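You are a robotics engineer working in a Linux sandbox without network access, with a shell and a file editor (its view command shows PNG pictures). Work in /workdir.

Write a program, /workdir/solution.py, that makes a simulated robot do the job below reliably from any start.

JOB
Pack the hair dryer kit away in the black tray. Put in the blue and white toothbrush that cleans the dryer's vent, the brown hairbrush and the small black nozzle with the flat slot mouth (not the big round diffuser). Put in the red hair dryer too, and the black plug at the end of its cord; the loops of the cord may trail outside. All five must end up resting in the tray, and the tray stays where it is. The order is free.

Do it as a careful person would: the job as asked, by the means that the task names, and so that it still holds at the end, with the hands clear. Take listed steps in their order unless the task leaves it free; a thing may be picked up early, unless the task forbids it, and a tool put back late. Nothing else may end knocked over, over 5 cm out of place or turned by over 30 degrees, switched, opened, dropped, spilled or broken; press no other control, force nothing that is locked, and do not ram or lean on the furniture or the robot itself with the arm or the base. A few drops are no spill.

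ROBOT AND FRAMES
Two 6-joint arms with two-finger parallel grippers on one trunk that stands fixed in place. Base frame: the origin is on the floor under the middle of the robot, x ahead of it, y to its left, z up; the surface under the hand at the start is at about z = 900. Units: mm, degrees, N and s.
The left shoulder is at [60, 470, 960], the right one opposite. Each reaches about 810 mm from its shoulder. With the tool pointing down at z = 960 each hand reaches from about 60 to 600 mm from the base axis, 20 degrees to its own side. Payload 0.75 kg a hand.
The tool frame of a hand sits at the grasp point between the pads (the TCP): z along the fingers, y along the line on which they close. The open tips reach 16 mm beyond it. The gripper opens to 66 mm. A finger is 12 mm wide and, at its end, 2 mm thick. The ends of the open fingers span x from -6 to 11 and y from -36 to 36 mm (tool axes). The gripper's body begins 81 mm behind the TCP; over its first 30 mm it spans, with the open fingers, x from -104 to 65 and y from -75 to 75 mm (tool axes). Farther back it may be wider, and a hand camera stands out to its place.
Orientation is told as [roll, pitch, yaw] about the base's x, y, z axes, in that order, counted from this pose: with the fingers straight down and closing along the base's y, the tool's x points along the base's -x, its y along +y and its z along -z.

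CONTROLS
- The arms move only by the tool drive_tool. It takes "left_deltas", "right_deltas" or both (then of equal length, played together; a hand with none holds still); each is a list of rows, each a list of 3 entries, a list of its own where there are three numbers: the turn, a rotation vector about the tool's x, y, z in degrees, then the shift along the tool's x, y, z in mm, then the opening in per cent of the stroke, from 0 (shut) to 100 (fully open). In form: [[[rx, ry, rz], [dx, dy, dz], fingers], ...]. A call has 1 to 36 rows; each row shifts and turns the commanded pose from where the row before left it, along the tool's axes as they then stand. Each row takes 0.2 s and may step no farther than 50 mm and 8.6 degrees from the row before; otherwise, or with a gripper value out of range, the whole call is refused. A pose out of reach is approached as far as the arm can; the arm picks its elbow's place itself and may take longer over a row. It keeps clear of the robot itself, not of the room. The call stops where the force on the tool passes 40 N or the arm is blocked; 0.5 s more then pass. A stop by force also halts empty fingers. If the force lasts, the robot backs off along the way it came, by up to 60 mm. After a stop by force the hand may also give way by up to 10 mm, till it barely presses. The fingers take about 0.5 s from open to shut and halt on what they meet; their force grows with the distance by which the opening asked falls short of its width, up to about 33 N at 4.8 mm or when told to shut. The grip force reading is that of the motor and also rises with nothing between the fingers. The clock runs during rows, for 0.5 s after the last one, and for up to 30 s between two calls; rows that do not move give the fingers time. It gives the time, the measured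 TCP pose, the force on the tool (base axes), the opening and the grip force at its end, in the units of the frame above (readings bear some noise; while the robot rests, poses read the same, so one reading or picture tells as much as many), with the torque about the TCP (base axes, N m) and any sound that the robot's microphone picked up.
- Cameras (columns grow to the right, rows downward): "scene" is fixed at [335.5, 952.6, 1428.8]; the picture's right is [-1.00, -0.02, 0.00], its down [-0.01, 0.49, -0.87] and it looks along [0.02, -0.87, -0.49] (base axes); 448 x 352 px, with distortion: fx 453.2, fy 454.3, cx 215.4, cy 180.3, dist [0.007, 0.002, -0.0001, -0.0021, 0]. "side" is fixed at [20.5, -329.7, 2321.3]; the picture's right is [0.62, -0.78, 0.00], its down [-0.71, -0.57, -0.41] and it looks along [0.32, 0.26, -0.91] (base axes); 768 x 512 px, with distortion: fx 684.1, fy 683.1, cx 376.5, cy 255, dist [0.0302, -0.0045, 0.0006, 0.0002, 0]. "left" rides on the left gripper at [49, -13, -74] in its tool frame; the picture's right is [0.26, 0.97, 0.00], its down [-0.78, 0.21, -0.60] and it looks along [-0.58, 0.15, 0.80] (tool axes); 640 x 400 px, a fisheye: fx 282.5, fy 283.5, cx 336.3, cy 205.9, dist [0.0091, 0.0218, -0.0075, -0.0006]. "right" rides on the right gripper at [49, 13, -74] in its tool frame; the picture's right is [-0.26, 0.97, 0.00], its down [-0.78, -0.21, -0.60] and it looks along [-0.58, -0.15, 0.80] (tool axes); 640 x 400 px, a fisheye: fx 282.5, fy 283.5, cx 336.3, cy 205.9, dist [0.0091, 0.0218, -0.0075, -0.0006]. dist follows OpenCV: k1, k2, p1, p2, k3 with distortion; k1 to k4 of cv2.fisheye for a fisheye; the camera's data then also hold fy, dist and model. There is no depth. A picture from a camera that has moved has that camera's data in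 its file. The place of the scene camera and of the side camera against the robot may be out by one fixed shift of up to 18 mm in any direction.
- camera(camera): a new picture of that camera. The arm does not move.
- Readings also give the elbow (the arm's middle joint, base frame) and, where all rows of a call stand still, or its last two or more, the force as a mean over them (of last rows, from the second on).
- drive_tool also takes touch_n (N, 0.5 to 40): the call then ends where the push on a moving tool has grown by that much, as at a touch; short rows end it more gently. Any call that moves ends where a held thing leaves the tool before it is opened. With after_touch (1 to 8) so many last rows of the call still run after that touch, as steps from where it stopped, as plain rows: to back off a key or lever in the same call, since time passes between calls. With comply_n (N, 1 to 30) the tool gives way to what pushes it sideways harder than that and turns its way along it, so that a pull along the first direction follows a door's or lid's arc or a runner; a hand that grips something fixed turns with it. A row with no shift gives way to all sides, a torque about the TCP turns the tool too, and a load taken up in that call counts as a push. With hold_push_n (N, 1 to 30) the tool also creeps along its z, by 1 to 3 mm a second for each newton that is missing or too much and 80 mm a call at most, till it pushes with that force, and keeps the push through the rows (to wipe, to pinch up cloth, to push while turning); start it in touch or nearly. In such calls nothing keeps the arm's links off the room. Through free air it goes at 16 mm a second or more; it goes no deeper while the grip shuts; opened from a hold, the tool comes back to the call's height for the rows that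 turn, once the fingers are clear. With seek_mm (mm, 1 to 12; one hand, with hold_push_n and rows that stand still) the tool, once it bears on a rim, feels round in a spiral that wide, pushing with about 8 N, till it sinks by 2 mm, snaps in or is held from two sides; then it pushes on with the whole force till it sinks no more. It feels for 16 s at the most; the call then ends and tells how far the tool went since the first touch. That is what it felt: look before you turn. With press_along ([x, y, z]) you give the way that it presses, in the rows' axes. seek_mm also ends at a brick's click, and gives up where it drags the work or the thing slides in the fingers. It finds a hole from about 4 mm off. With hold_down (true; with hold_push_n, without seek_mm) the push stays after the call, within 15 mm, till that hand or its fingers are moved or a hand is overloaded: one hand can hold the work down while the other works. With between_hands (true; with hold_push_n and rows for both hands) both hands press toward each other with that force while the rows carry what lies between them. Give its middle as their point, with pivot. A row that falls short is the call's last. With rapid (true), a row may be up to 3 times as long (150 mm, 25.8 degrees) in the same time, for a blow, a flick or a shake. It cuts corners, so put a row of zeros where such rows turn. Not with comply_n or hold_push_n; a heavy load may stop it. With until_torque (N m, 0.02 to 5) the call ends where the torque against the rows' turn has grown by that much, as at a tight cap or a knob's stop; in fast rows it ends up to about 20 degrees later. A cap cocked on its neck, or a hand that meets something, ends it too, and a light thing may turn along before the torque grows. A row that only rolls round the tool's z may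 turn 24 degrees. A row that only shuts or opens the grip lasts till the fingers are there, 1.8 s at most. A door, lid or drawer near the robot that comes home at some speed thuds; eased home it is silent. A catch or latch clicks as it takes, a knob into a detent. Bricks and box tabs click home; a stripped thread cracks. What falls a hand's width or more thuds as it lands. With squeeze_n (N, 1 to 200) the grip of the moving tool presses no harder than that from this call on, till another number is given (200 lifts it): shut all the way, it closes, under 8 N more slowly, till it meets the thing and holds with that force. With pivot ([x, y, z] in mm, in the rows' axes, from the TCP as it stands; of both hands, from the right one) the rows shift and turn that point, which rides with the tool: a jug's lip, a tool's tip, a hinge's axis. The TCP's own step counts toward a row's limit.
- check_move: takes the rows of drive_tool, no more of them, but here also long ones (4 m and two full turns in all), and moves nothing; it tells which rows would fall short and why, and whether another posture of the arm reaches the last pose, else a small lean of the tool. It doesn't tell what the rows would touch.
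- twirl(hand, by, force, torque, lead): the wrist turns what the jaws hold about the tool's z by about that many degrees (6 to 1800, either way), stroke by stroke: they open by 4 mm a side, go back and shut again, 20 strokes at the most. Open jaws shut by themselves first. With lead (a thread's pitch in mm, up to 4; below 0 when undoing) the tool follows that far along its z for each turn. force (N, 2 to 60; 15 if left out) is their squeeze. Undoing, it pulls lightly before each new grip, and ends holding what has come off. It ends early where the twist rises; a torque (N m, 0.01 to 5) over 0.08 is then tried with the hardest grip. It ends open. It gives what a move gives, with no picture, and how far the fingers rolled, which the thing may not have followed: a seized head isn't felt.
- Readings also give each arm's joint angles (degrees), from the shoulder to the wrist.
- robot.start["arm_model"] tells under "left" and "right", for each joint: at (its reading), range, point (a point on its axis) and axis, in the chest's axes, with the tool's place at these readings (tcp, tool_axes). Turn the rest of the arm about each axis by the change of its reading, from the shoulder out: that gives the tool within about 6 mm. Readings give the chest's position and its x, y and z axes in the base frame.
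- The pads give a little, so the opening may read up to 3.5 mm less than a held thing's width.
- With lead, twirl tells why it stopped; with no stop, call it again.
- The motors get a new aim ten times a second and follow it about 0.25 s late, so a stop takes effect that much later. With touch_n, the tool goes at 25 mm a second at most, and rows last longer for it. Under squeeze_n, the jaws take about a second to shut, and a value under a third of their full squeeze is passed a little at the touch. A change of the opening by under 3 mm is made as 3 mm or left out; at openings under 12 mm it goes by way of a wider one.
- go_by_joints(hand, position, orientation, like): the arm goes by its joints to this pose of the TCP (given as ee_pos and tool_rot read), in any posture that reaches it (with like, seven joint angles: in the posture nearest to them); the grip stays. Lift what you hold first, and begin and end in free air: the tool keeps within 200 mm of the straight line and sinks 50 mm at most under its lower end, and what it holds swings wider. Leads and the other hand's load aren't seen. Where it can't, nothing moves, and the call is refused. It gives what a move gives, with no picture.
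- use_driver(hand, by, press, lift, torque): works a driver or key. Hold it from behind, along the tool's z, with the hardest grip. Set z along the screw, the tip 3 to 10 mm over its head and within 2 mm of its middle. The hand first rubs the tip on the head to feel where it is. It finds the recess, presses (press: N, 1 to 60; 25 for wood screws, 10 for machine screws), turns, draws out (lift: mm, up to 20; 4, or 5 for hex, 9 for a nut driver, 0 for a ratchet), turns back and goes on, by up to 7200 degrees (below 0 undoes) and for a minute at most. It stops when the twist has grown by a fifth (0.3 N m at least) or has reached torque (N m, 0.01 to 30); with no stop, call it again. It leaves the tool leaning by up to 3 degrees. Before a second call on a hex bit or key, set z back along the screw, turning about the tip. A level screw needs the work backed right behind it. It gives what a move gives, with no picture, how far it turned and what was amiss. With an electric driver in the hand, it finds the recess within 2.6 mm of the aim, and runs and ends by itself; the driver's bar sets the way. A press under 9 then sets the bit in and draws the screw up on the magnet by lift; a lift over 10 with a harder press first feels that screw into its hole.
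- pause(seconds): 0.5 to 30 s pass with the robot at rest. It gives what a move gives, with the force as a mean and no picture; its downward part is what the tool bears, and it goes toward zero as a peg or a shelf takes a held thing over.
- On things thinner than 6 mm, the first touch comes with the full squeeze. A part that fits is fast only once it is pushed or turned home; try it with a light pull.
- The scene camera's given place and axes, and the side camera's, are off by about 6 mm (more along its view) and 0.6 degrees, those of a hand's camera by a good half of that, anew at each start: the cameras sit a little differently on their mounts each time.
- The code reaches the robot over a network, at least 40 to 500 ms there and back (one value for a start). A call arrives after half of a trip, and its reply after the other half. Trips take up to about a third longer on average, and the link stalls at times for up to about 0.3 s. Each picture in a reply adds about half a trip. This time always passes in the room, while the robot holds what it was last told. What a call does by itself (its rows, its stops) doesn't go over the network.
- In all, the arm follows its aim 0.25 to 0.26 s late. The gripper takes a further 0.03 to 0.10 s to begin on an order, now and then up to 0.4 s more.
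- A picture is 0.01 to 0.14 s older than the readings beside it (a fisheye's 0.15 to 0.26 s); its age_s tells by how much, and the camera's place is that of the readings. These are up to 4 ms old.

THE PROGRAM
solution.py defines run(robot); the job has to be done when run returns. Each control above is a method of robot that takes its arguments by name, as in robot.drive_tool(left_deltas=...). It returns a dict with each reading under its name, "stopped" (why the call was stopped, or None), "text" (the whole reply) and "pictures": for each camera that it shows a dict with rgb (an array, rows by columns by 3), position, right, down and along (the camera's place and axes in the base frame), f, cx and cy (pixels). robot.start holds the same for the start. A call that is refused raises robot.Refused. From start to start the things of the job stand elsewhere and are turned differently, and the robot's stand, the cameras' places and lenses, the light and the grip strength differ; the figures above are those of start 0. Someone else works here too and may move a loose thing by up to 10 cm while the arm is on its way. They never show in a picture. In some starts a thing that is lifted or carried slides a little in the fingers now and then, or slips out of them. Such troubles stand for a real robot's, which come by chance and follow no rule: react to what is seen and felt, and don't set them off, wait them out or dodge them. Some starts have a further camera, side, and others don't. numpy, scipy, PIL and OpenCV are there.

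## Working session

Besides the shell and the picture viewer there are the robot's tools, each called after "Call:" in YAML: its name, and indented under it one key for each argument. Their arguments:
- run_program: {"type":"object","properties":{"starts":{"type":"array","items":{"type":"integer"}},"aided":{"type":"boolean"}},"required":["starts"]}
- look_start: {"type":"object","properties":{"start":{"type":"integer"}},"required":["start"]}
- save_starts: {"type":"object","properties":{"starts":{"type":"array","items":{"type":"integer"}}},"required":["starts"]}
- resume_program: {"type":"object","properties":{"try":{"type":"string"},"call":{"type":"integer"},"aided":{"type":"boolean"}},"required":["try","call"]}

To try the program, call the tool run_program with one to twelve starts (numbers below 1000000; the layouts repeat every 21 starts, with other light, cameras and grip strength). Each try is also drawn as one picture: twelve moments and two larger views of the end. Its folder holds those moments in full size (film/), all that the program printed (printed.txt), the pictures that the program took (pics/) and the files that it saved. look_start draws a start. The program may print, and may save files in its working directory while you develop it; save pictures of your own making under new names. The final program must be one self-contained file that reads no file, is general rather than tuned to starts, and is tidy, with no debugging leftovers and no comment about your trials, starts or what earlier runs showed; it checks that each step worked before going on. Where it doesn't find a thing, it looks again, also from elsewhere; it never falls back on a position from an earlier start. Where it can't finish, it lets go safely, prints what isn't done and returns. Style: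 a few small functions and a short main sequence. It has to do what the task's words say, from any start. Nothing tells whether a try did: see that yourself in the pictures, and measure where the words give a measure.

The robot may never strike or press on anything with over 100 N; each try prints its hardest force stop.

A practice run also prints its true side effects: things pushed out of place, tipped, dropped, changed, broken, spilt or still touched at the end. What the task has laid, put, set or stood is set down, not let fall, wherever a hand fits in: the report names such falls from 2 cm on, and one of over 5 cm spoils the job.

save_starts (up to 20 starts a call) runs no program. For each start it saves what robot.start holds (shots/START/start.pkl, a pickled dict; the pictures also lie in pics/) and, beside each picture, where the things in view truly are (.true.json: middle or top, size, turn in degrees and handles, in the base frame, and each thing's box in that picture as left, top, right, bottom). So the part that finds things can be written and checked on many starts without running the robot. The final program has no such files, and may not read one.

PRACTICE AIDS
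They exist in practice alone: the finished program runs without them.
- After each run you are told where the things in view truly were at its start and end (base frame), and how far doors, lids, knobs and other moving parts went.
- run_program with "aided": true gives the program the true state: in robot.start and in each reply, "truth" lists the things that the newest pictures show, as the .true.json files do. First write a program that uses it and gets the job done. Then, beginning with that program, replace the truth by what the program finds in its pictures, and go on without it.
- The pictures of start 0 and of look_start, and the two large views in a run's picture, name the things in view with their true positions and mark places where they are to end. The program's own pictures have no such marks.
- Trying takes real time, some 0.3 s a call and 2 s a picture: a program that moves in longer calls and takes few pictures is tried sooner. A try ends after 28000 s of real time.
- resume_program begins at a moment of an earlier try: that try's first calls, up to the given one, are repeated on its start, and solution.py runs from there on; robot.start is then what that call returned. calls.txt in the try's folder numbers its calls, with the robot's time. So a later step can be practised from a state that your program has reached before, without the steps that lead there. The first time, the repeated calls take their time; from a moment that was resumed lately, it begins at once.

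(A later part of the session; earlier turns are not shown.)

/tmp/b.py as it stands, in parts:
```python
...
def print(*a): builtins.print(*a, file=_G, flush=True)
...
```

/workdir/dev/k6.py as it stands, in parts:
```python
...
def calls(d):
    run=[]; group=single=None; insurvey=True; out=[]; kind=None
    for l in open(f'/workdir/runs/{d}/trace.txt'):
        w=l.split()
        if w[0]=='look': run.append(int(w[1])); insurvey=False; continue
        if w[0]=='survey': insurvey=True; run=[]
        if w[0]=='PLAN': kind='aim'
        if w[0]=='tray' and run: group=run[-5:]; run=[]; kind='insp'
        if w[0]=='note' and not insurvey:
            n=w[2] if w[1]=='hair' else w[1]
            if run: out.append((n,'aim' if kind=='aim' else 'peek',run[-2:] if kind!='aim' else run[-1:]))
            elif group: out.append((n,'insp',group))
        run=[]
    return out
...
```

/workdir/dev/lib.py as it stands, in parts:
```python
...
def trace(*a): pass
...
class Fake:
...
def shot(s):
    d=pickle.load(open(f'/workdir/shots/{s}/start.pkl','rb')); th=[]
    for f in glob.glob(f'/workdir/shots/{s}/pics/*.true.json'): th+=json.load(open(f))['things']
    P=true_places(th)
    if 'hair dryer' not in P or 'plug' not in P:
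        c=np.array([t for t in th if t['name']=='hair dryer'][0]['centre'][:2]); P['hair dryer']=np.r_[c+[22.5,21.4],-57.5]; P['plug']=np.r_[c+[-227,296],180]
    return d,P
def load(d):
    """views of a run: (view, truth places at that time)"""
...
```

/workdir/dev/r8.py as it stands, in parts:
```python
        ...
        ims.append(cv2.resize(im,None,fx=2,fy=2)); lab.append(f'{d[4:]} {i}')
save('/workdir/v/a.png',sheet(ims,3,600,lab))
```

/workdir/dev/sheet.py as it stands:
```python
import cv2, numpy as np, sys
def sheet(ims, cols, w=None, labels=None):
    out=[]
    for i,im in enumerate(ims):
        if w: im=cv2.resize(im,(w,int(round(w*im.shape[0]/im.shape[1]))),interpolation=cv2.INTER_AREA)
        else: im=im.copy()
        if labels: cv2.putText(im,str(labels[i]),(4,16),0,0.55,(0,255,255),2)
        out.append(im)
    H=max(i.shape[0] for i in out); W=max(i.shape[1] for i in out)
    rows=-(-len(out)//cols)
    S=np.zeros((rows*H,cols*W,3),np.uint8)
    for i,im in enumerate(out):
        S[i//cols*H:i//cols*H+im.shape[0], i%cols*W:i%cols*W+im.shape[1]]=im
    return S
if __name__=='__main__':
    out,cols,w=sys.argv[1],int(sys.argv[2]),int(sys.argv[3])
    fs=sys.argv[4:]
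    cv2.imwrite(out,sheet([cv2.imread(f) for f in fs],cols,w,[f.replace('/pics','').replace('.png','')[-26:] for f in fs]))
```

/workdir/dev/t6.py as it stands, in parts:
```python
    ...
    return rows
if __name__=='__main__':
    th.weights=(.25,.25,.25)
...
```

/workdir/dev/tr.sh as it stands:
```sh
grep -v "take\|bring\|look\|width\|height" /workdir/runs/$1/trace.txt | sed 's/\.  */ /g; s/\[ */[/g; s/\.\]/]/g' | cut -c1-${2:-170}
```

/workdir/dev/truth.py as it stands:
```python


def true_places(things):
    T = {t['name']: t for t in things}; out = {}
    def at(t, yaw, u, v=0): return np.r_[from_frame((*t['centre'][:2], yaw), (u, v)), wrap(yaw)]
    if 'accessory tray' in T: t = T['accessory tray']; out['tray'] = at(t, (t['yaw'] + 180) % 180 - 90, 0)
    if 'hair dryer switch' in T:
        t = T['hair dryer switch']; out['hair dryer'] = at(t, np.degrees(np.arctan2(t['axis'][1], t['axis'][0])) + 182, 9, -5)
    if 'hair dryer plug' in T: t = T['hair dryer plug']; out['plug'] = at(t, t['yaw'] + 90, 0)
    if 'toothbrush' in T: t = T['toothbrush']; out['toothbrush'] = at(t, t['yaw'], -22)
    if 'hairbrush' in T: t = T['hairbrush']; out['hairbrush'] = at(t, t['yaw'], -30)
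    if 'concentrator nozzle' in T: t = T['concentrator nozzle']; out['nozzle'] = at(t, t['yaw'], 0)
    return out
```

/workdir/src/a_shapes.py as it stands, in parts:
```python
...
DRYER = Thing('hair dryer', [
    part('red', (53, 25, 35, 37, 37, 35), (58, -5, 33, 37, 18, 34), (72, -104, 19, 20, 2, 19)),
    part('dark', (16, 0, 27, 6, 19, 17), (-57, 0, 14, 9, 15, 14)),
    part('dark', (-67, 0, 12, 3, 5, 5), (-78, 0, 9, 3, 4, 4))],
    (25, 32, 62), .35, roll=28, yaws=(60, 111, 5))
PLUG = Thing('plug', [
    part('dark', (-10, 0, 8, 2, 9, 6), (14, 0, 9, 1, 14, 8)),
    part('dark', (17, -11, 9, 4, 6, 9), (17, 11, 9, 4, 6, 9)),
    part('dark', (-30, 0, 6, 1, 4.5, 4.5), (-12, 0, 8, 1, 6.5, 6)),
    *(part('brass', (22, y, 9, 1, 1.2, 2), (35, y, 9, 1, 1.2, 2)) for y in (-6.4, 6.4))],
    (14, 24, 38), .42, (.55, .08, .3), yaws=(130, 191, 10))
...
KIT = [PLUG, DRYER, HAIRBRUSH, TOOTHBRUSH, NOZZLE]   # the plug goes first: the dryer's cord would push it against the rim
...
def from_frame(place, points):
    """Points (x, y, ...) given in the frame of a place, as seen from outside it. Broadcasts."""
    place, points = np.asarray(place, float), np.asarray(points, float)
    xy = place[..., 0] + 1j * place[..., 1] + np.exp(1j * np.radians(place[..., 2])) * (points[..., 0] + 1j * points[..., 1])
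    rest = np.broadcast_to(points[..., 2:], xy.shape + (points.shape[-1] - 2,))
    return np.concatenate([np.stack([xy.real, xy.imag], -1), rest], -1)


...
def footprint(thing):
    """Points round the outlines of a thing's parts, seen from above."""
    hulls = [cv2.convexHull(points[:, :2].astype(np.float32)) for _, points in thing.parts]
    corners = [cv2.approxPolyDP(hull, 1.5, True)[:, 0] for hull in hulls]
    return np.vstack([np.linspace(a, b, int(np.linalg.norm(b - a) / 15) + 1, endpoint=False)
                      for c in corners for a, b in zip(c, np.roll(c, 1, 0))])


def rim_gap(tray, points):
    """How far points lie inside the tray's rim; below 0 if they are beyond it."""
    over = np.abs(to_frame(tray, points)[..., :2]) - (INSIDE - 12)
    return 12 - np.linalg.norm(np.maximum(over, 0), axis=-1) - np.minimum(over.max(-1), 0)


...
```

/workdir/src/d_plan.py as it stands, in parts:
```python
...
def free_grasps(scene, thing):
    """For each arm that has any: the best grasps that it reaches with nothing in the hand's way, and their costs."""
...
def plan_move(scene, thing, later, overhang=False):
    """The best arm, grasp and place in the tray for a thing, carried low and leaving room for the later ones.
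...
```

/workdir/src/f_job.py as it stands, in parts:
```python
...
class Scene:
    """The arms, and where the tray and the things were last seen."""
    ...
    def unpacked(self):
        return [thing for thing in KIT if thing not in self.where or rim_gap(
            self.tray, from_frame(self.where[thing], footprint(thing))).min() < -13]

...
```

```bash
cd /workdir/dev; cat > p4.py <<'EOF'
from lib import *
d,P=shot(10); sc=Scene(Fake(d)); tray=sc.tray=np.array([523.7,83.1,.2])
sc.where={DRYER:np.array([494,15,56.]),PLUG:np.array([400,-5,180.])}
for t in KIT[2:]: sc.where[t]=P[t.name]
print(sc.unpacked()[0].name, rim_gap(tray,from_frame(sc.where[DRYER],footprint(DRYER))).min())
g=free_grasps(sc,DRYER); print({a.name:(len(v[0]),v[0][0],v[1][0]) for a,v in g.items()})
p=plan_move(sc,DRYER,KIT[2:]); print(p[0],p[2].name,p[3:])
sc.where[DRYER]=np.array([496,10,60.]); print(rim_gap(tray,from_frame(sc.where[DRYER],footprint(DRYER))).min())
EOF
python p4.py; bash tr.sh 020_start178 150 | sed -n 7,40p
```

```text
hairbrush -9.989439280702868
{'left': (59, array([  0. ,  32.5,   0. ,  -5. , -28. ]), np.float64(9.511910912640548)), 'right': (52, array([ 0., 26.,  0., 35.,  8.]), np.float64(11.397262573631245))}
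13.570388062709892 left (array([  0. ,  32.5,   0. ,  -5. , -28. ]), array([503.8,  53. ,  65.2]), np.float64(0.0))
-18.009122563832847
PLAN plug right 10.8 grasp [0 18.3 180 20 4 ] goal [404.2   2.4 180.4] [-120 -80 180.4]
   note plug [430 -88 -178] TRUE [426 -90 -178] | 0.80 [430 -88 -178] 0.79 [430 -88 -176] 0.63 [373 -92 6]
   note plug [430 -88 -178] TRUE [426 -90 -178] | 0.78 [430 -88 -178] 0.78 [430 -88 -178] 0.35 [483 -138 -170]
   probe plug tilt 93 z 945.0 lift 35.7 rest 909.3
   probe plug tilt 93 z 949.0 lift 39.7 rest 909.3
   tray [523.5  83.1   0.4] 983 TRUE [520 80 0]
   note plug [402 -6 174] TRUE [396 -6 176] | 0.52 [402 -6 174] 0.51 [403 -5 175] 0.22 [347 -26 90]
PLAN hair dryer right 25.2 grasp [0 33.5  0 40 24 ] goal [493.9  12.9  60.4] [-30 -70 60.4]
   note hair dryer [686 -364 -60] TRUE [670 -361 -59] | 0.69 [686 -364 -60] 0.69 [686 -364 -60] 0.36 [668 -422 10]
   note hair dryer [684 -360 -60] TRUE [670 -361 -59] | 0.53 [684 -360 -60] 0.53 [684 -360 -60] 0.18 [664 -323 116]
   probe hair dryer tilt 98 z 957.0 lift 33.9 rest 923.1
   probe hair dryer tilt 98 z 958.0 lift 36.0 rest 922.0
   tray [523.7  83.1   0.2] 800 TRUE [520 80 0]
   note hair dryer [494 15 56] TRUE [491 8 60] | 0.56 [494 15 56] 0.56 [494 15 56] 0.39 [597 87 -128]
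   note plug [402 -8 178] TRUE [396 -9 179] | 0.61 [402 -8 178] 0.59 [402 -7 178] 0.35 [349 -5 -4]
PLAN hairbrush left 27.2 grasp [8 22.5 180 5 -8 ] goal [513.5 143.1 180.2] [-10 60 180.2]
   note hairbrush [358 412 46] TRUE [360 411 46] | 0.47 [358 412 46] 0.47 [358 412 46] 0.34 [262 404 90]
   note hairbrush [357 412 46] TRUE [360 411 46] | 0.50 [357 412 46] 0.50 [357 412 46] 0.36 [273 398 90]
   probe hairbrush tilt 4 z 956.0 lift 36.0 rest 920.0
   probe hairbrush tilt 3 z 955.0 lift 36.2 rest 918.8
   tray [523.1  83.6   0.5] 877 TRUE [520 80 0]
   note hair dryer [495 8 60] TRUE [491 8 60] | 0.42 [495 8 60] 0.42 [495 8 60] 0.26 [582 92 -126]
   note hairbrush [511 140 -180] TRUE [507 136 -180] | 0.71 [511 140 -180] 0.71 [511 140 -180] 0.33 [542 140 0]
   note plug [403 -8 178] TRUE [396 -9 179] | 0.59 [403 -8 178] 0.59 [403 -8 178] 0.23 [438 -75 94]
PLAN toothbrush left 13.1 grasp [0 17.4 180 30 0 ] goal [612.4 174.3 180.5] [90 90 180.5]
   note toothbrush [662 266 164] TRUE [653 264 163] | 0.83 [662 266 164] 0.83 [662 266 164] 0.69 [675 262 -16]
   note toothbrush [666 265 164] TRUE [653 264 163] | 0.81 [666 265 164] 0.80 [666 265 164] 0.70 [674 262 -16]
   probe toothbrush tilt 1 z 947.0 lift 38.3 rest 908.7
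   probe toothbrush tilt 1 z 950.0 lift 42.5 rest 907.5
   tray [523.1  83.8   0.5] 855 TRUE [520 80 0]
   note hair dryer [496 8 60] TRUE [491 9 60] | 0.56 [496 8 60] 0.56 [496 8 60] 0.31 [577 100 -120]
   note hairbrush [512 140 -180] TRUE [507 136 -180] | 0.67 [512 140 -180] 0.67 [512 140 -180] 0.49 [435 215 -6]
   note toothbrush [608 174 -180] TRUE [597 169 -180] | 0.99 [608 174 -180] 0.97 [608 174 -180] 0.68 [586 173 2]
   note plug [402 -8 176] TRUE [396 -9 179] | 0.53 [402 -8 176] 0.53 [402 -8 176] 0.23 [439 -75 94]
```

```bash
cd /workdir/dev; cat > g3.py <<'EOF'
from lib import *
for d in sorted(glob.glob('/workdir/runs/'+sys.argv[1])):
    L=pickle.load(open(d+'/log.pkl','rb')); out=[]; prev=66
    for i,e in enumerate(L):
        r=e[-1]
        if e[0]=='drive_tool' and 'left_deltas' in e[1]:
            o=e[1]['left_deltas'][-1][2]
            if o==0 and prev>0: out.append(f"\n     {i}:")
            if o==0: out.append(f"{r['left_gripper_width']}/{r['left_grasp_force']:.0f}" if not out[-1].endswith(f"/{r['left_grasp_force']:.0f}") or not out[-1].startswith(str(r['left_gripper_width'])) else '')
            if out and out[-1]=='': out.pop()
            prev=o
    print(d[-8:],*out)
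EOF
python g3.py '020_start1[5678][2989]'; grep -A12 "PLAN toothbrush" ../runs/020_start172/trace.txt | cut -c1-130
```

```text
start159 
     169: 33.6/33 32.9/30 32.9/31 
     208: 24.1/33 24.1/32 24.1/33 24.1/34 
     252: 12.9/33 12.9/34 12.9/33 12.9/32 12.9/33 
     307: 46.2/33 46.2/32 46.2/34 46.2/33 46.2/32 46.2/33 46.2/32 46.2/33
start168 
     165: 26.0/33 26.0/32 26.0/33 
     209: 13.5/33 
     250: 46.8/32 46.8/33 46.8/32 46.8/33 46.8/32 46.8/33 46.8/34 46.8/33
start169 
     229: 24.0/33 23.8/33 23.0/33 22.7/32 22.7/33 22.7/34 22.7/33 
     298: 13.2/33 13.2/32 13.2/33 13.2/34 13.2/33 13.2/32 13.2/33 
     346: 47.0/33 47.0/34 46.4/31 46.2/31
start172 
     174: 26.2/28 26.2/27 26.2/28 
     325: 13.3/28 14.6/1 13.1/28 13.2/28 13.1/28 13.1/27 13.1/28 13.0/28 
     367: 45.8/28
start178 
     166: 23.0/33 22.9/34 22.9/33 22.9/32 22.9/33 22.9/32 22.9/33 22.9/34 22.9/33 
     215: 14.0/34 14.0/33 14.0/34 14.0/33 
     257: 46.4/33 46.3/33 46.3/34 46.3/32 46.3/33
start179 
     167: 32.2/31 32.2/30 32.2/31 32.2/30 
     206: 25.8/30 25.8/31 25.8/30 25.8/31 25.8/30 25.8/31 25.8/30 25.8/31 25.8/30 
     255: 46.7/31 46.7/30 46.7/31 
     306: 13.3/32 13.3/31 0.0/24 
     343: 6.9/31 6.9/32 6.9/31
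start188 
     166: 24.5/33 24.5/32 24.5/33 24.2/33 
     268: 0.0/23 0.0/24 0.0/23 
     306: 24.2/33 
     411: 7.2/33 7.2/32 7.2/33 7.5/33 7.5/34 7.5/33 
     461: 46.5/33
PLAN toothbrush left 18.2 grasp [ 0.  16.8  0.  20.   0. ] goal [574.7 177.2   0.9] [ 10.  100.    0.9]
   look 74 call 317 left [ 514.1  248.8 1016.9   28.    19.2    0.7]
   note toothbrush [550. 270.  26.] TRUE [555. 270.  27.] | 0.99 [549. 270.  26.] 0.99 [550. 270.  26.] 0.68 [ 535.  262. -156.]
   look 75 call 320 left [530.  260.2 984.7  26.   20.3  -0.4]
   note toothbrush [548. 270.  26.] TRUE [555. 270.  27.] | 1.03 [548. 270.  26.] 1.03 [548. 270.  26.] 0.69 [ 535.  264. -154.]
   take 32 [-0.6 -0.5 -0.   0.2 -0.  -0.1]
   take 18 [ 0.7  0.8  0.5 -0.1  0.1 -0.3]
   take 7 [ 0.   0.9 -2.7  0.2 -0.2  0.3]
   take 0 [-0.5 -0.3  0.9  0.1  0.1 -0.2]
   width 13.3
   height 38.9 2
   bring [547.4 269.3 930.9] [ 1.2  0.2 -3.3 -0.  -0.2  0.7] 13.3
   bring [547.4 269.3 954.8] [-0.5  0.3  2.  -0.3  0.1 -0.1] 14.6
```

```bash
cd /workdir/dev; cat > pr.py <<'EOF'
"""probe pictures: cameras not preceded by a pause"""
from lib import *
import os,re
def probes(d):
    calls=[l.split() for l in open(f'/workdir/runs/{d}/calls.txt')]
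    cams=[i for i,c in enumerate(calls) if c[-1]=='camera']; pics=sorted(p for p in os.listdir(f'/workdir/runs/{d}/pics') if p.endswith('.png') and not p.startswith('000'))
    tr=[l for l in open(f'/workdir/runs/{d}/trace.txt') if 'probe' in l]
    assert len(cams)==len(pics),(len(cams),len(pics))
    return list(zip([f'/workdir/runs/{d}/pics/{p}' for i,p in zip(cams,pics) if calls[i-1][-1]!='pause'],tr))
if __name__=='__main__':
    ims=[];lab=[]
    for s in sys.argv[2:]:
        for f,l in probes(s):
            if sys.argv[1] in l: ims.append(cv2.imread(f)); lab.append(s[9:]+l[l.index('tilt')-1:].split(' z')[0])
    cv2.imwrite('/workdir/v/a.png',sheet(ims,4,450,lab))
EOF
ls ../runs/020_start188/pics | head -5; python pr.py hairbrush 020_start188 020_start169 020_start159 020_start174 020_start178
```

```text
000_left.json
000_left.png
000_right.json
000_right.png
000_scene.json
```

View /workdir/v/a.png

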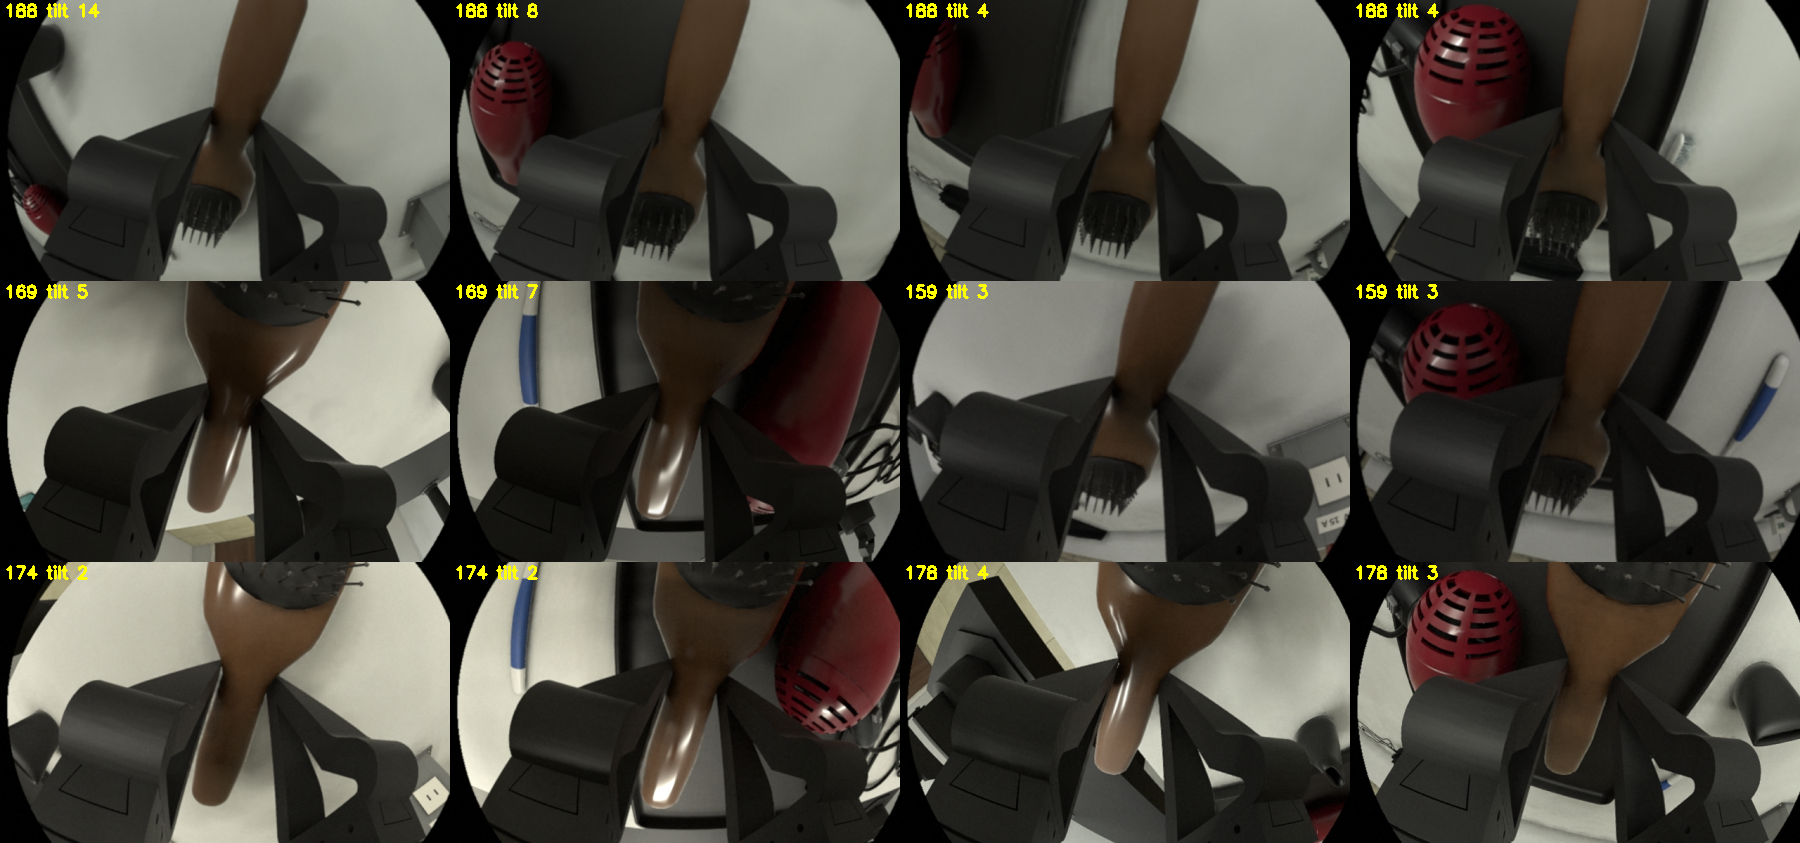

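```bash
cd /workdir/dev; for s in 172 176 180 168; do grep "PLAN\|tray" ../runs/020_start$s/trace.txt | sed 's/\.  */ /g' | cut -c1-70 | awk '/PLAN/{printf "%s %s %s", $2,$3,$4} /tray/{sub(/.*TRUE/,""); printf " ->%s | ", $0}'; echo; done; python pr.py toothbrush 020_start172 020_start179 020_start188 020_start176 020_start178 020_start159
```

```text
plug right 25.8 -> [567 79 1.] | hair dryer right -> [567 77 1.] | hairbrush left 10.9hairbrush left 11.0 -> [567 77 1.] | hair dryer right -> [567 77 1.] | toothbrush left 18.2 -> [564 72 -3.] | nozzle left 0.9 -> [564 72 -3.] | 
plug right 39.2 -> [520 124 1.] | hair dryer right -> [520 124 1.] | hair dryer left -> [520 124 1.] | hairbrush left 27.8 -> [520 124 1.] | toothbrush left 17.4 -> [520 124 1.] | toothbrush left 22.4nozzle left 0.0 -> [520 124 1.] | 
plug right 33.4 -> [520 130 0.] | hair dryer right -> [520 129 0.] | hairbrush left 5.9 -> [520 129 0.] | toothbrush left 6.8 -> [521 125 1.] | hair dryer left -> [521 125 1.] | nozzle left 4.9 -> [521 125 1.] | 
plug right 16.1 -> [469 125 1.] | hair dryer right -> [469 125 1.] | hairbrush left 14.2 -> [469 125 1.] | toothbrush left 6.2 -> [469 125 1.] | nozzle left 0.0 -> [469 125 1.] | 
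```

View /workdir/v/a.png

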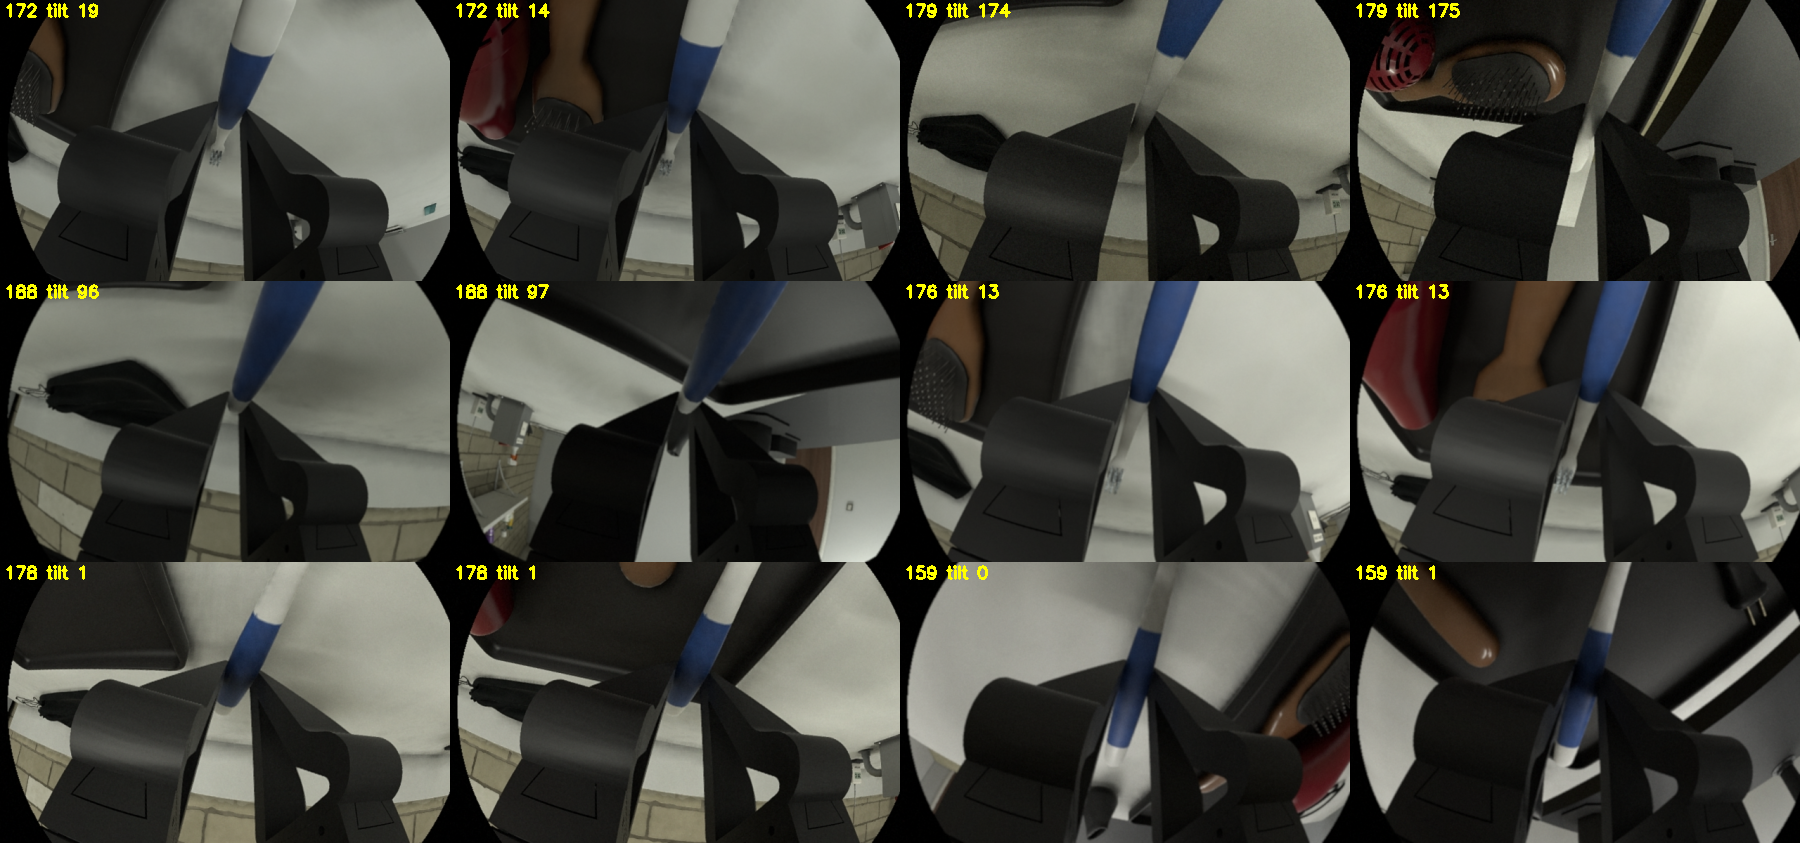

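```bash
cd /workdir; ls; wc -l src/*.py; cat src/a_shapes.py src/b_arm.py
```

```text
dev
pics
runs
shots
solution.py
src
start0
v
  128 src/a_shapes.py
  135 src/b_arm.py
  155 src/c_vision.py
   99 src/c_xfind.py
  244 src/d_plan.py
  103 src/e_handle.py
  171 src/f_job.py
 1035 total
"""Packs the hair dryer kit into the black tray, guided by the two hand cameras.

Lengths are in mm and angles in degrees, in the base frame. A thing lies at a place (x, y, yaw);
a hand is at a pose (x, y, z, yaw, lean, roll).
"""
from collections import Counter, namedtuple
from contextlib import suppress
from dataclasses import dataclass, replace
from functools import cache, partial
from itertools import pairwise, product

import cv2
import numpy as np
from scipy.optimize import least_squares
from scipy.spatial import ConvexHull
from scipy.spatial.transform import Rotation

COUNTER, FLOOR, RIM = 900., 904., 920.   # heights of the counter, the tray's floor and its rim
TRAY = np.array([185., 135.])            # half sizes of the tray, outside
INSIDE = TRAY - 10
STROKE = 66.
DOWN = np.diag([-1., 1., -1.])


# ---------------------------------------------------------------- the things

def part(colour, *ellipsoids):
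    """A convex part of one colour, as points on ellipsoids (centre, half sizes) that span it."""
    ball = np.array([[np.cos(a) * np.cos(e), np.sin(a) * np.cos(e), np.sin(e)]
                     for a in np.radians(range(0, 360, 30)) for e in np.radians(range(-90, 91, 45))])
    return colour, np.vstack([e[:3] + ball * e[3:] for e in np.array(ellipsoids, float)])


@dataclass(eq=False)
class Thing:
    """Its frame has the origin under the grasp point; the fingers close across the first axis."""
    name: str
    parts: list
    grip: tuple                  # the TCP's height over what it lies on, the width held, the opening to come with
    enough: float                # the score from which a sighting of it counts
    weights: tuple = (.4, .3, .07)   # how much its edges and each of its colours count toward that
    roll: int = 12               # how far the hand may be rolled to the side
    slides: tuple = (0,)         # how far along it the grasp may be shifted
    turns: tuple = (0, 180)      # the hand's yaws against it
    yaws: tuple = (0, 360, 10)   # the range of its yaws in the tray

    @property
    def colours(self):
        return list({colour: None for colour, _ in self.parts if colour})

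    @property
    def black(self):
        return self.colours[0] == 'dark'


DRYER = Thing('hair dryer', [
    part('red', (53, 25, 35, 37, 37, 35), (58, -5, 33, 37, 18, 34), (72, -104, 19, 20, 2, 19)),
    part('dark', (16, 0, 27, 6, 19, 17), (-57, 0, 14, 9, 15, 14)),
    part('dark', (-67, 0, 12, 3, 5, 5), (-78, 0, 9, 3, 4, 4))],
    (25, 32, 62), .35, roll=28, yaws=(60, 111, 5))
PLUG = Thing('plug', [
    part('dark', (-10, 0, 8, 2, 9, 6), (14, 0, 9, 1, 14, 8)),
    part('dark', (17, -11, 9, 4, 6, 9), (17, 11, 9, 4, 6, 9)),
    part('dark', (-30, 0, 6, 1, 4.5, 4.5), (-12, 0, 8, 1, 6.5, 6)),
    *(part('brass', (22, y, 9, 1, 1.2, 2), (35, y, 9, 1, 1.2, 2)) for y in (-6.4, 6.4))],
    (14, 24, 38), .42, (.55, .08, .3), yaws=(130, 191, 10))
HAIRBRUSH = Thing('hairbrush', [
    part('brown', (-74, 0, 9, 13, 13, 9), (10, 0, 9, 5, 11, 9)),
    part('brown', (10, 0, 9, 3, 11, 8), (45, 0, 9, 10, 28, 9), (85, 0, 9, 20, 32, 9), (118, 0, 9, 28, 28, 9)),
    part('dark', (68, 0, 21, 20, 24, 5), (118, 0, 21, 22, 24, 5)),
    part(None, (70, 0, 38, 10, 18, 4), (125, 0, 38, 10, 18, 4))],
    (18, 24, 48), .38, slides=(0, 8, -15))
TOOTHBRUSH = Thing('toothbrush', [
    part('blue', (-44, 0, 5, 1, 7.5, 5), (27, 0, 5, 3, 5.5, 4)),
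    part(None, (-65, 0, 5, 7, 7, 5), (-46, 0, 5, 1, 7, 5)),
    part(None, (32, 0, 5, 2, 5, 3), (110, 0, 8, 6, 6, 8)),
    part('pale', (58, 0, 5, 1, 4.5, 3), (86, 0, 5, 1, 5, 3))],
    (14, 13, 36), .52, (.25, .3, .2), roll=4, slides=(0, 20, 40, -25, -50))
NOZZLE = Thing('nozzle', [
    part('dark', (0, 0, 1, 24, 24, 1), (0, 0, 12, 24, 24, 1), (-27, 0, 54, 6, 7, 2), (27, 0, 54, 6, 7, 2)),
    part('hollow', (0, 0, 55, 31, 5.5, 1))],
    (19, 48, 66), .47, (.5, .17, .2), turns=(0, 180, 25, -25, 155, -155), yaws=(0, 360, 30))
BARREL, FUNNEL = (replace(thing, parts=thing.parts[:1]) for thing in (DRYER, NOZZLE))
CORD = replace(PLUG, parts=[part(None, (-30, 0, 6, 4, 4, 4), (-85, 0, 6, 4, 4, 4))])   # its stiff stretch behind the plug
KIT = [PLUG, DRYER, HAIRBRUSH, TOOTHBRUSH, NOZZLE]   # the plug goes first: the dryer's cord would push it against the rim
BY_SIZE = [DRYER, HAIRBRUSH, TOOTHBRUSH, NOZZLE, PLUG]


def wrap(angle):
    return (angle + 180) % 360 - 180


def from_frame(place, points):
    """Points (x, y, ...) given in the frame of a place, as seen from outside it. Broadcasts."""
    place, points = np.asarray(place, float), np.asarray(points, float)
    xy = place[..., 0] + 1j * place[..., 1] + np.exp(1j * np.radians(place[..., 2])) * (points[..., 0] + 1j * points[..., 1])
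    rest = np.broadcast_to(points[..., 2:], xy.shape + (points.shape[-1] - 2,))
    return np.concatenate([np.stack([xy.real, xy.imag], -1), rest], -1)


def to_frame(place, points):
    """The inverse of from_frame, for one place."""
    points = np.array(points, float)
    points[..., :2] -= place[:2]
    return from_frame((0, 0, -place[2]), points)


@cache
def footprint(thing):
    """Points round the outlines of a thing's parts, seen from above."""
    hulls = [cv2.convexHull(points[:, :2].astype(np.float32)) for _, points in thing.parts]
    corners = [cv2.approxPolyDP(hull, 1.5, True)[:, 0] for hull in hulls]
    return np.vstack([np.linspace(a, b, int(np.linalg.norm(b - a) / 15) + 1, endpoint=False)
                      for c in corners for a, b in zip(c, np.roll(c, 1, 0))])


def rim_gap(tray, points):
    """How far points lie inside the tray's rim; below 0 if they are beyond it."""
    over = np.abs(to_frame(tray, points)[..., :2]) - (INSIDE - 12)
    return 12 - np.linalg.norm(np.maximum(over, 0), axis=-1) - np.minimum(over.max(-1), 0)


def rest_height(tray, place):
    return FLOOR if rim_gap(tray, place[:2]) > 0 else COUNTER


def fill(picture, points, value):
    cv2.fillConvexPoly(picture, cv2.convexHull(np.int32(np.round(points * 16))), value, shift=4)


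# ---------------------------------------------------------------- the arms

class Trouble(Exception):
    """A step did not go as planned; it can be tried again."""


def tool_axes(pose):
    """The tool's axes (as columns) at poses: leaned forward, rolled to the side, then turned."""
    (cy, cl, cr), (sy, sl, sr) = (f(np.radians(np.moveaxis(pose[..., 3:], -1, 0))) for f in (np.cos, np.sin))
    axes = [(-cl, sl * sr, -sl * cr), (0 * cr, cr, sr), (sl, cl * sr, -cl * cr)]
    return np.stack([np.stack([cy * x - sy * y, sy * x + cy * y, z], -1) for x, y, z in axes], -1)


def backed(pose, distance):
    """Poses drawn back along the fingers."""
    return pose - distance * np.concatenate([tool_axes(pose)[..., 2], 0 * pose[..., 3:]], -1)


def raised(pose, height):
    return pose + np.array([0, 0, height, 0, 0, 0])


def rotation(vector):
    return cv2.Rodrigues(np.radians(vector))[0]


def turn_between(first, second):
    return Rotation.from_matrix(first.T @ second).as_rotvec(degrees=True)


class Arm:
    """One arm. Its poses are true ones: the calibrated offsets are added to the joints' readings."""
    JOINTS = [0, 1, 3, 4, 5, 6]
    WRIST = 200.     # from the wrist to the TCP

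    def __init__(self, robot, name):
        self.robot, self.name = robot, name
        model, chest = robot.start['arm_model'][name], np.array(robot.start['chest position'])
        self.zero, self.axes, points = (np.array(model[key])[self.JOINTS] for key in ('at', 'axis', 'point'))
        self.points, self.tcp, self.tool = points + chest, model['tcp'] + chest, np.array(model['tool_axes']).T
        self.shoulder = self.points[1]
        self.side = np.sign(self.shoulder[1])
        self.errors = np.zeros(9)    # the offsets of the six joints, and the camera's turn on its mount
        self.eye = np.array([49., -13 * self.side, -74])   # the camera's place in the tool's frame
        self.way = np.zeros(6)       # the direction in which each joint was last driven
        self.opening = STROKE
        self.read(robot.start)

    def read(self, reply):
        self.joints = np.array(reply[self.name + '_joint angles'])[self.JOINTS]
        self.width = reply[self.name + '_gripper_width']

    def chain(self, joints):
        """The tool's axes and place at these joint angles, and how they change with them."""
        turn, shift, axes, points = np.eye(3), np.zeros(3), [], []
        for axis, point, angle in zip(self.axes, self.points, joints - self.zero):
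            axes.append(turn @ axis)
            points.append(turn @ point + shift)
            turn = turn @ rotation(axis * angle)
            shift = points[-1] - turn @ point
        tcp = turn @ self.tcp + shift
        return turn @ self.tool, tcp, np.hstack([np.radians(np.cross(axes, tcp - points)), axes]).T

    def solve(self, pose, joints):
        """The joint readings, near the given ones, at which the hand is at the pose."""
        wanted = tool_axes(pose)
        for _ in range(6):
            axes, tcp, slopes = self.chain(joints + self.errors[:6])
            miss = np.r_[pose[:3] - tcp, axes @ turn_between(axes, wanted)]
            joints = joints + np.clip(np.linalg.lstsq(slopes, miss, rcond=None)[0], -10, 10)
        return joints

    @property
    def pose(self):
        axes, tcp, _ = self.chain(self.joints + self.errors[:6])
        lean, roll, yaw = Rotation.from_matrix(axes @ DOWN).as_euler('yxz', degrees=True)
        return np.r_[tcp, yaw, -lean, roll]

    def wrist(self, pose):
        """The wrist's place, from the shoulder."""
        return pose[..., :3] - self.WRIST * tool_axes(pose)[..., 2] - self.shoulder

    def twist(self, pose):
        """The hand's yaw against the arm's own bearing."""
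        wrist = self.wrist(pose)
        return wrap(pose[..., 3] - np.degrees(np.arctan2(wrist[..., 1], wrist[..., 0])))

    def within_reach(self, pose, reach=585):
        """The pose, drawn in toward the shoulder as far as needed."""
        wrist = self.wrist(pose)
        scale = np.sqrt(reach ** 2 - wrist[2] ** 2) / np.linalg.norm(wrist[:2])
        return pose + np.r_[min(scale - 1, 0) * wrist[:2], 0, 0, 0, 0]

    def path(self, start, goal, step):
        """Poses up to the goal: the wrist goes straight and its last joint stays within its range."""
        change = goal - start
        change[3] = wrap(change[3])
        change[3] += 360 * np.round((self.twist(goal) - self.twist(start) - change[3]) / 360)
        count = int(np.ceil((np.linalg.norm(change[:3]) + 5 * np.linalg.norm(change[3:]) + 1e-6) / step))
        shares = np.linspace(0, 1, count + 1)[1:, None]
        poses = start + shares * change
        poses[:, :2] += (self.wrist(start) * (1 - shares) + self.wrist(goal) * shares - self.wrist(poses))[:, :2]
        return poses

    def drive(self, rows):
        for first in range(0, len(rows), 36):
            reply = self.robot.drive_tool(**{self.name + '_deltas': [
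                [list(map(float, turn)), list(map(float, shift)), float(100 * self.opening / STROKE)]
                for turn, shift in rows[first:first + 36]]})
            self.read(reply)
            if reply['stopped']:
                self.way = np.zeros(6)
                raise Trouble(f'the {self.name} arm stopped: {reply["stopped"]}')

    def move(self, goal, step=35):
        """Goes to the pose. Where a joint turns round, the lag that friction gives it is taken up first."""
        start = self.pose
        play = np.array([.12, .3 + .0012 * np.linalg.norm(start[:2] - self.shoulder[:2]), .48, .1, .25, .2])
        joints, aims = self.joints, [self.joints + self.way * play]
        for pose in self.path(start, goal, step):
            ahead = self.solve(pose, joints)
            way = np.where(np.abs(ahead - joints) > .04, np.sign(ahead - joints), self.way)
            if (way != self.way).any():
                aims.append(joints + way * play)
            joints, self.way = ahead, way
            aims.append(joints + way * play)
        aims = [self.chain(aim) for aim in aims]
        self.drive([(turn_between(a[0], b[0]), a[0].T @ (b[1] - a[1])) for a, b in zip(aims, aims[1:])])
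        return np.linalg.norm(self.pose[:3] - goal[:3])

    def set_fingers(self, opening):
        self.opening = opening
        self.drive([(np.zeros(3), np.zeros(3))] * 2)
```

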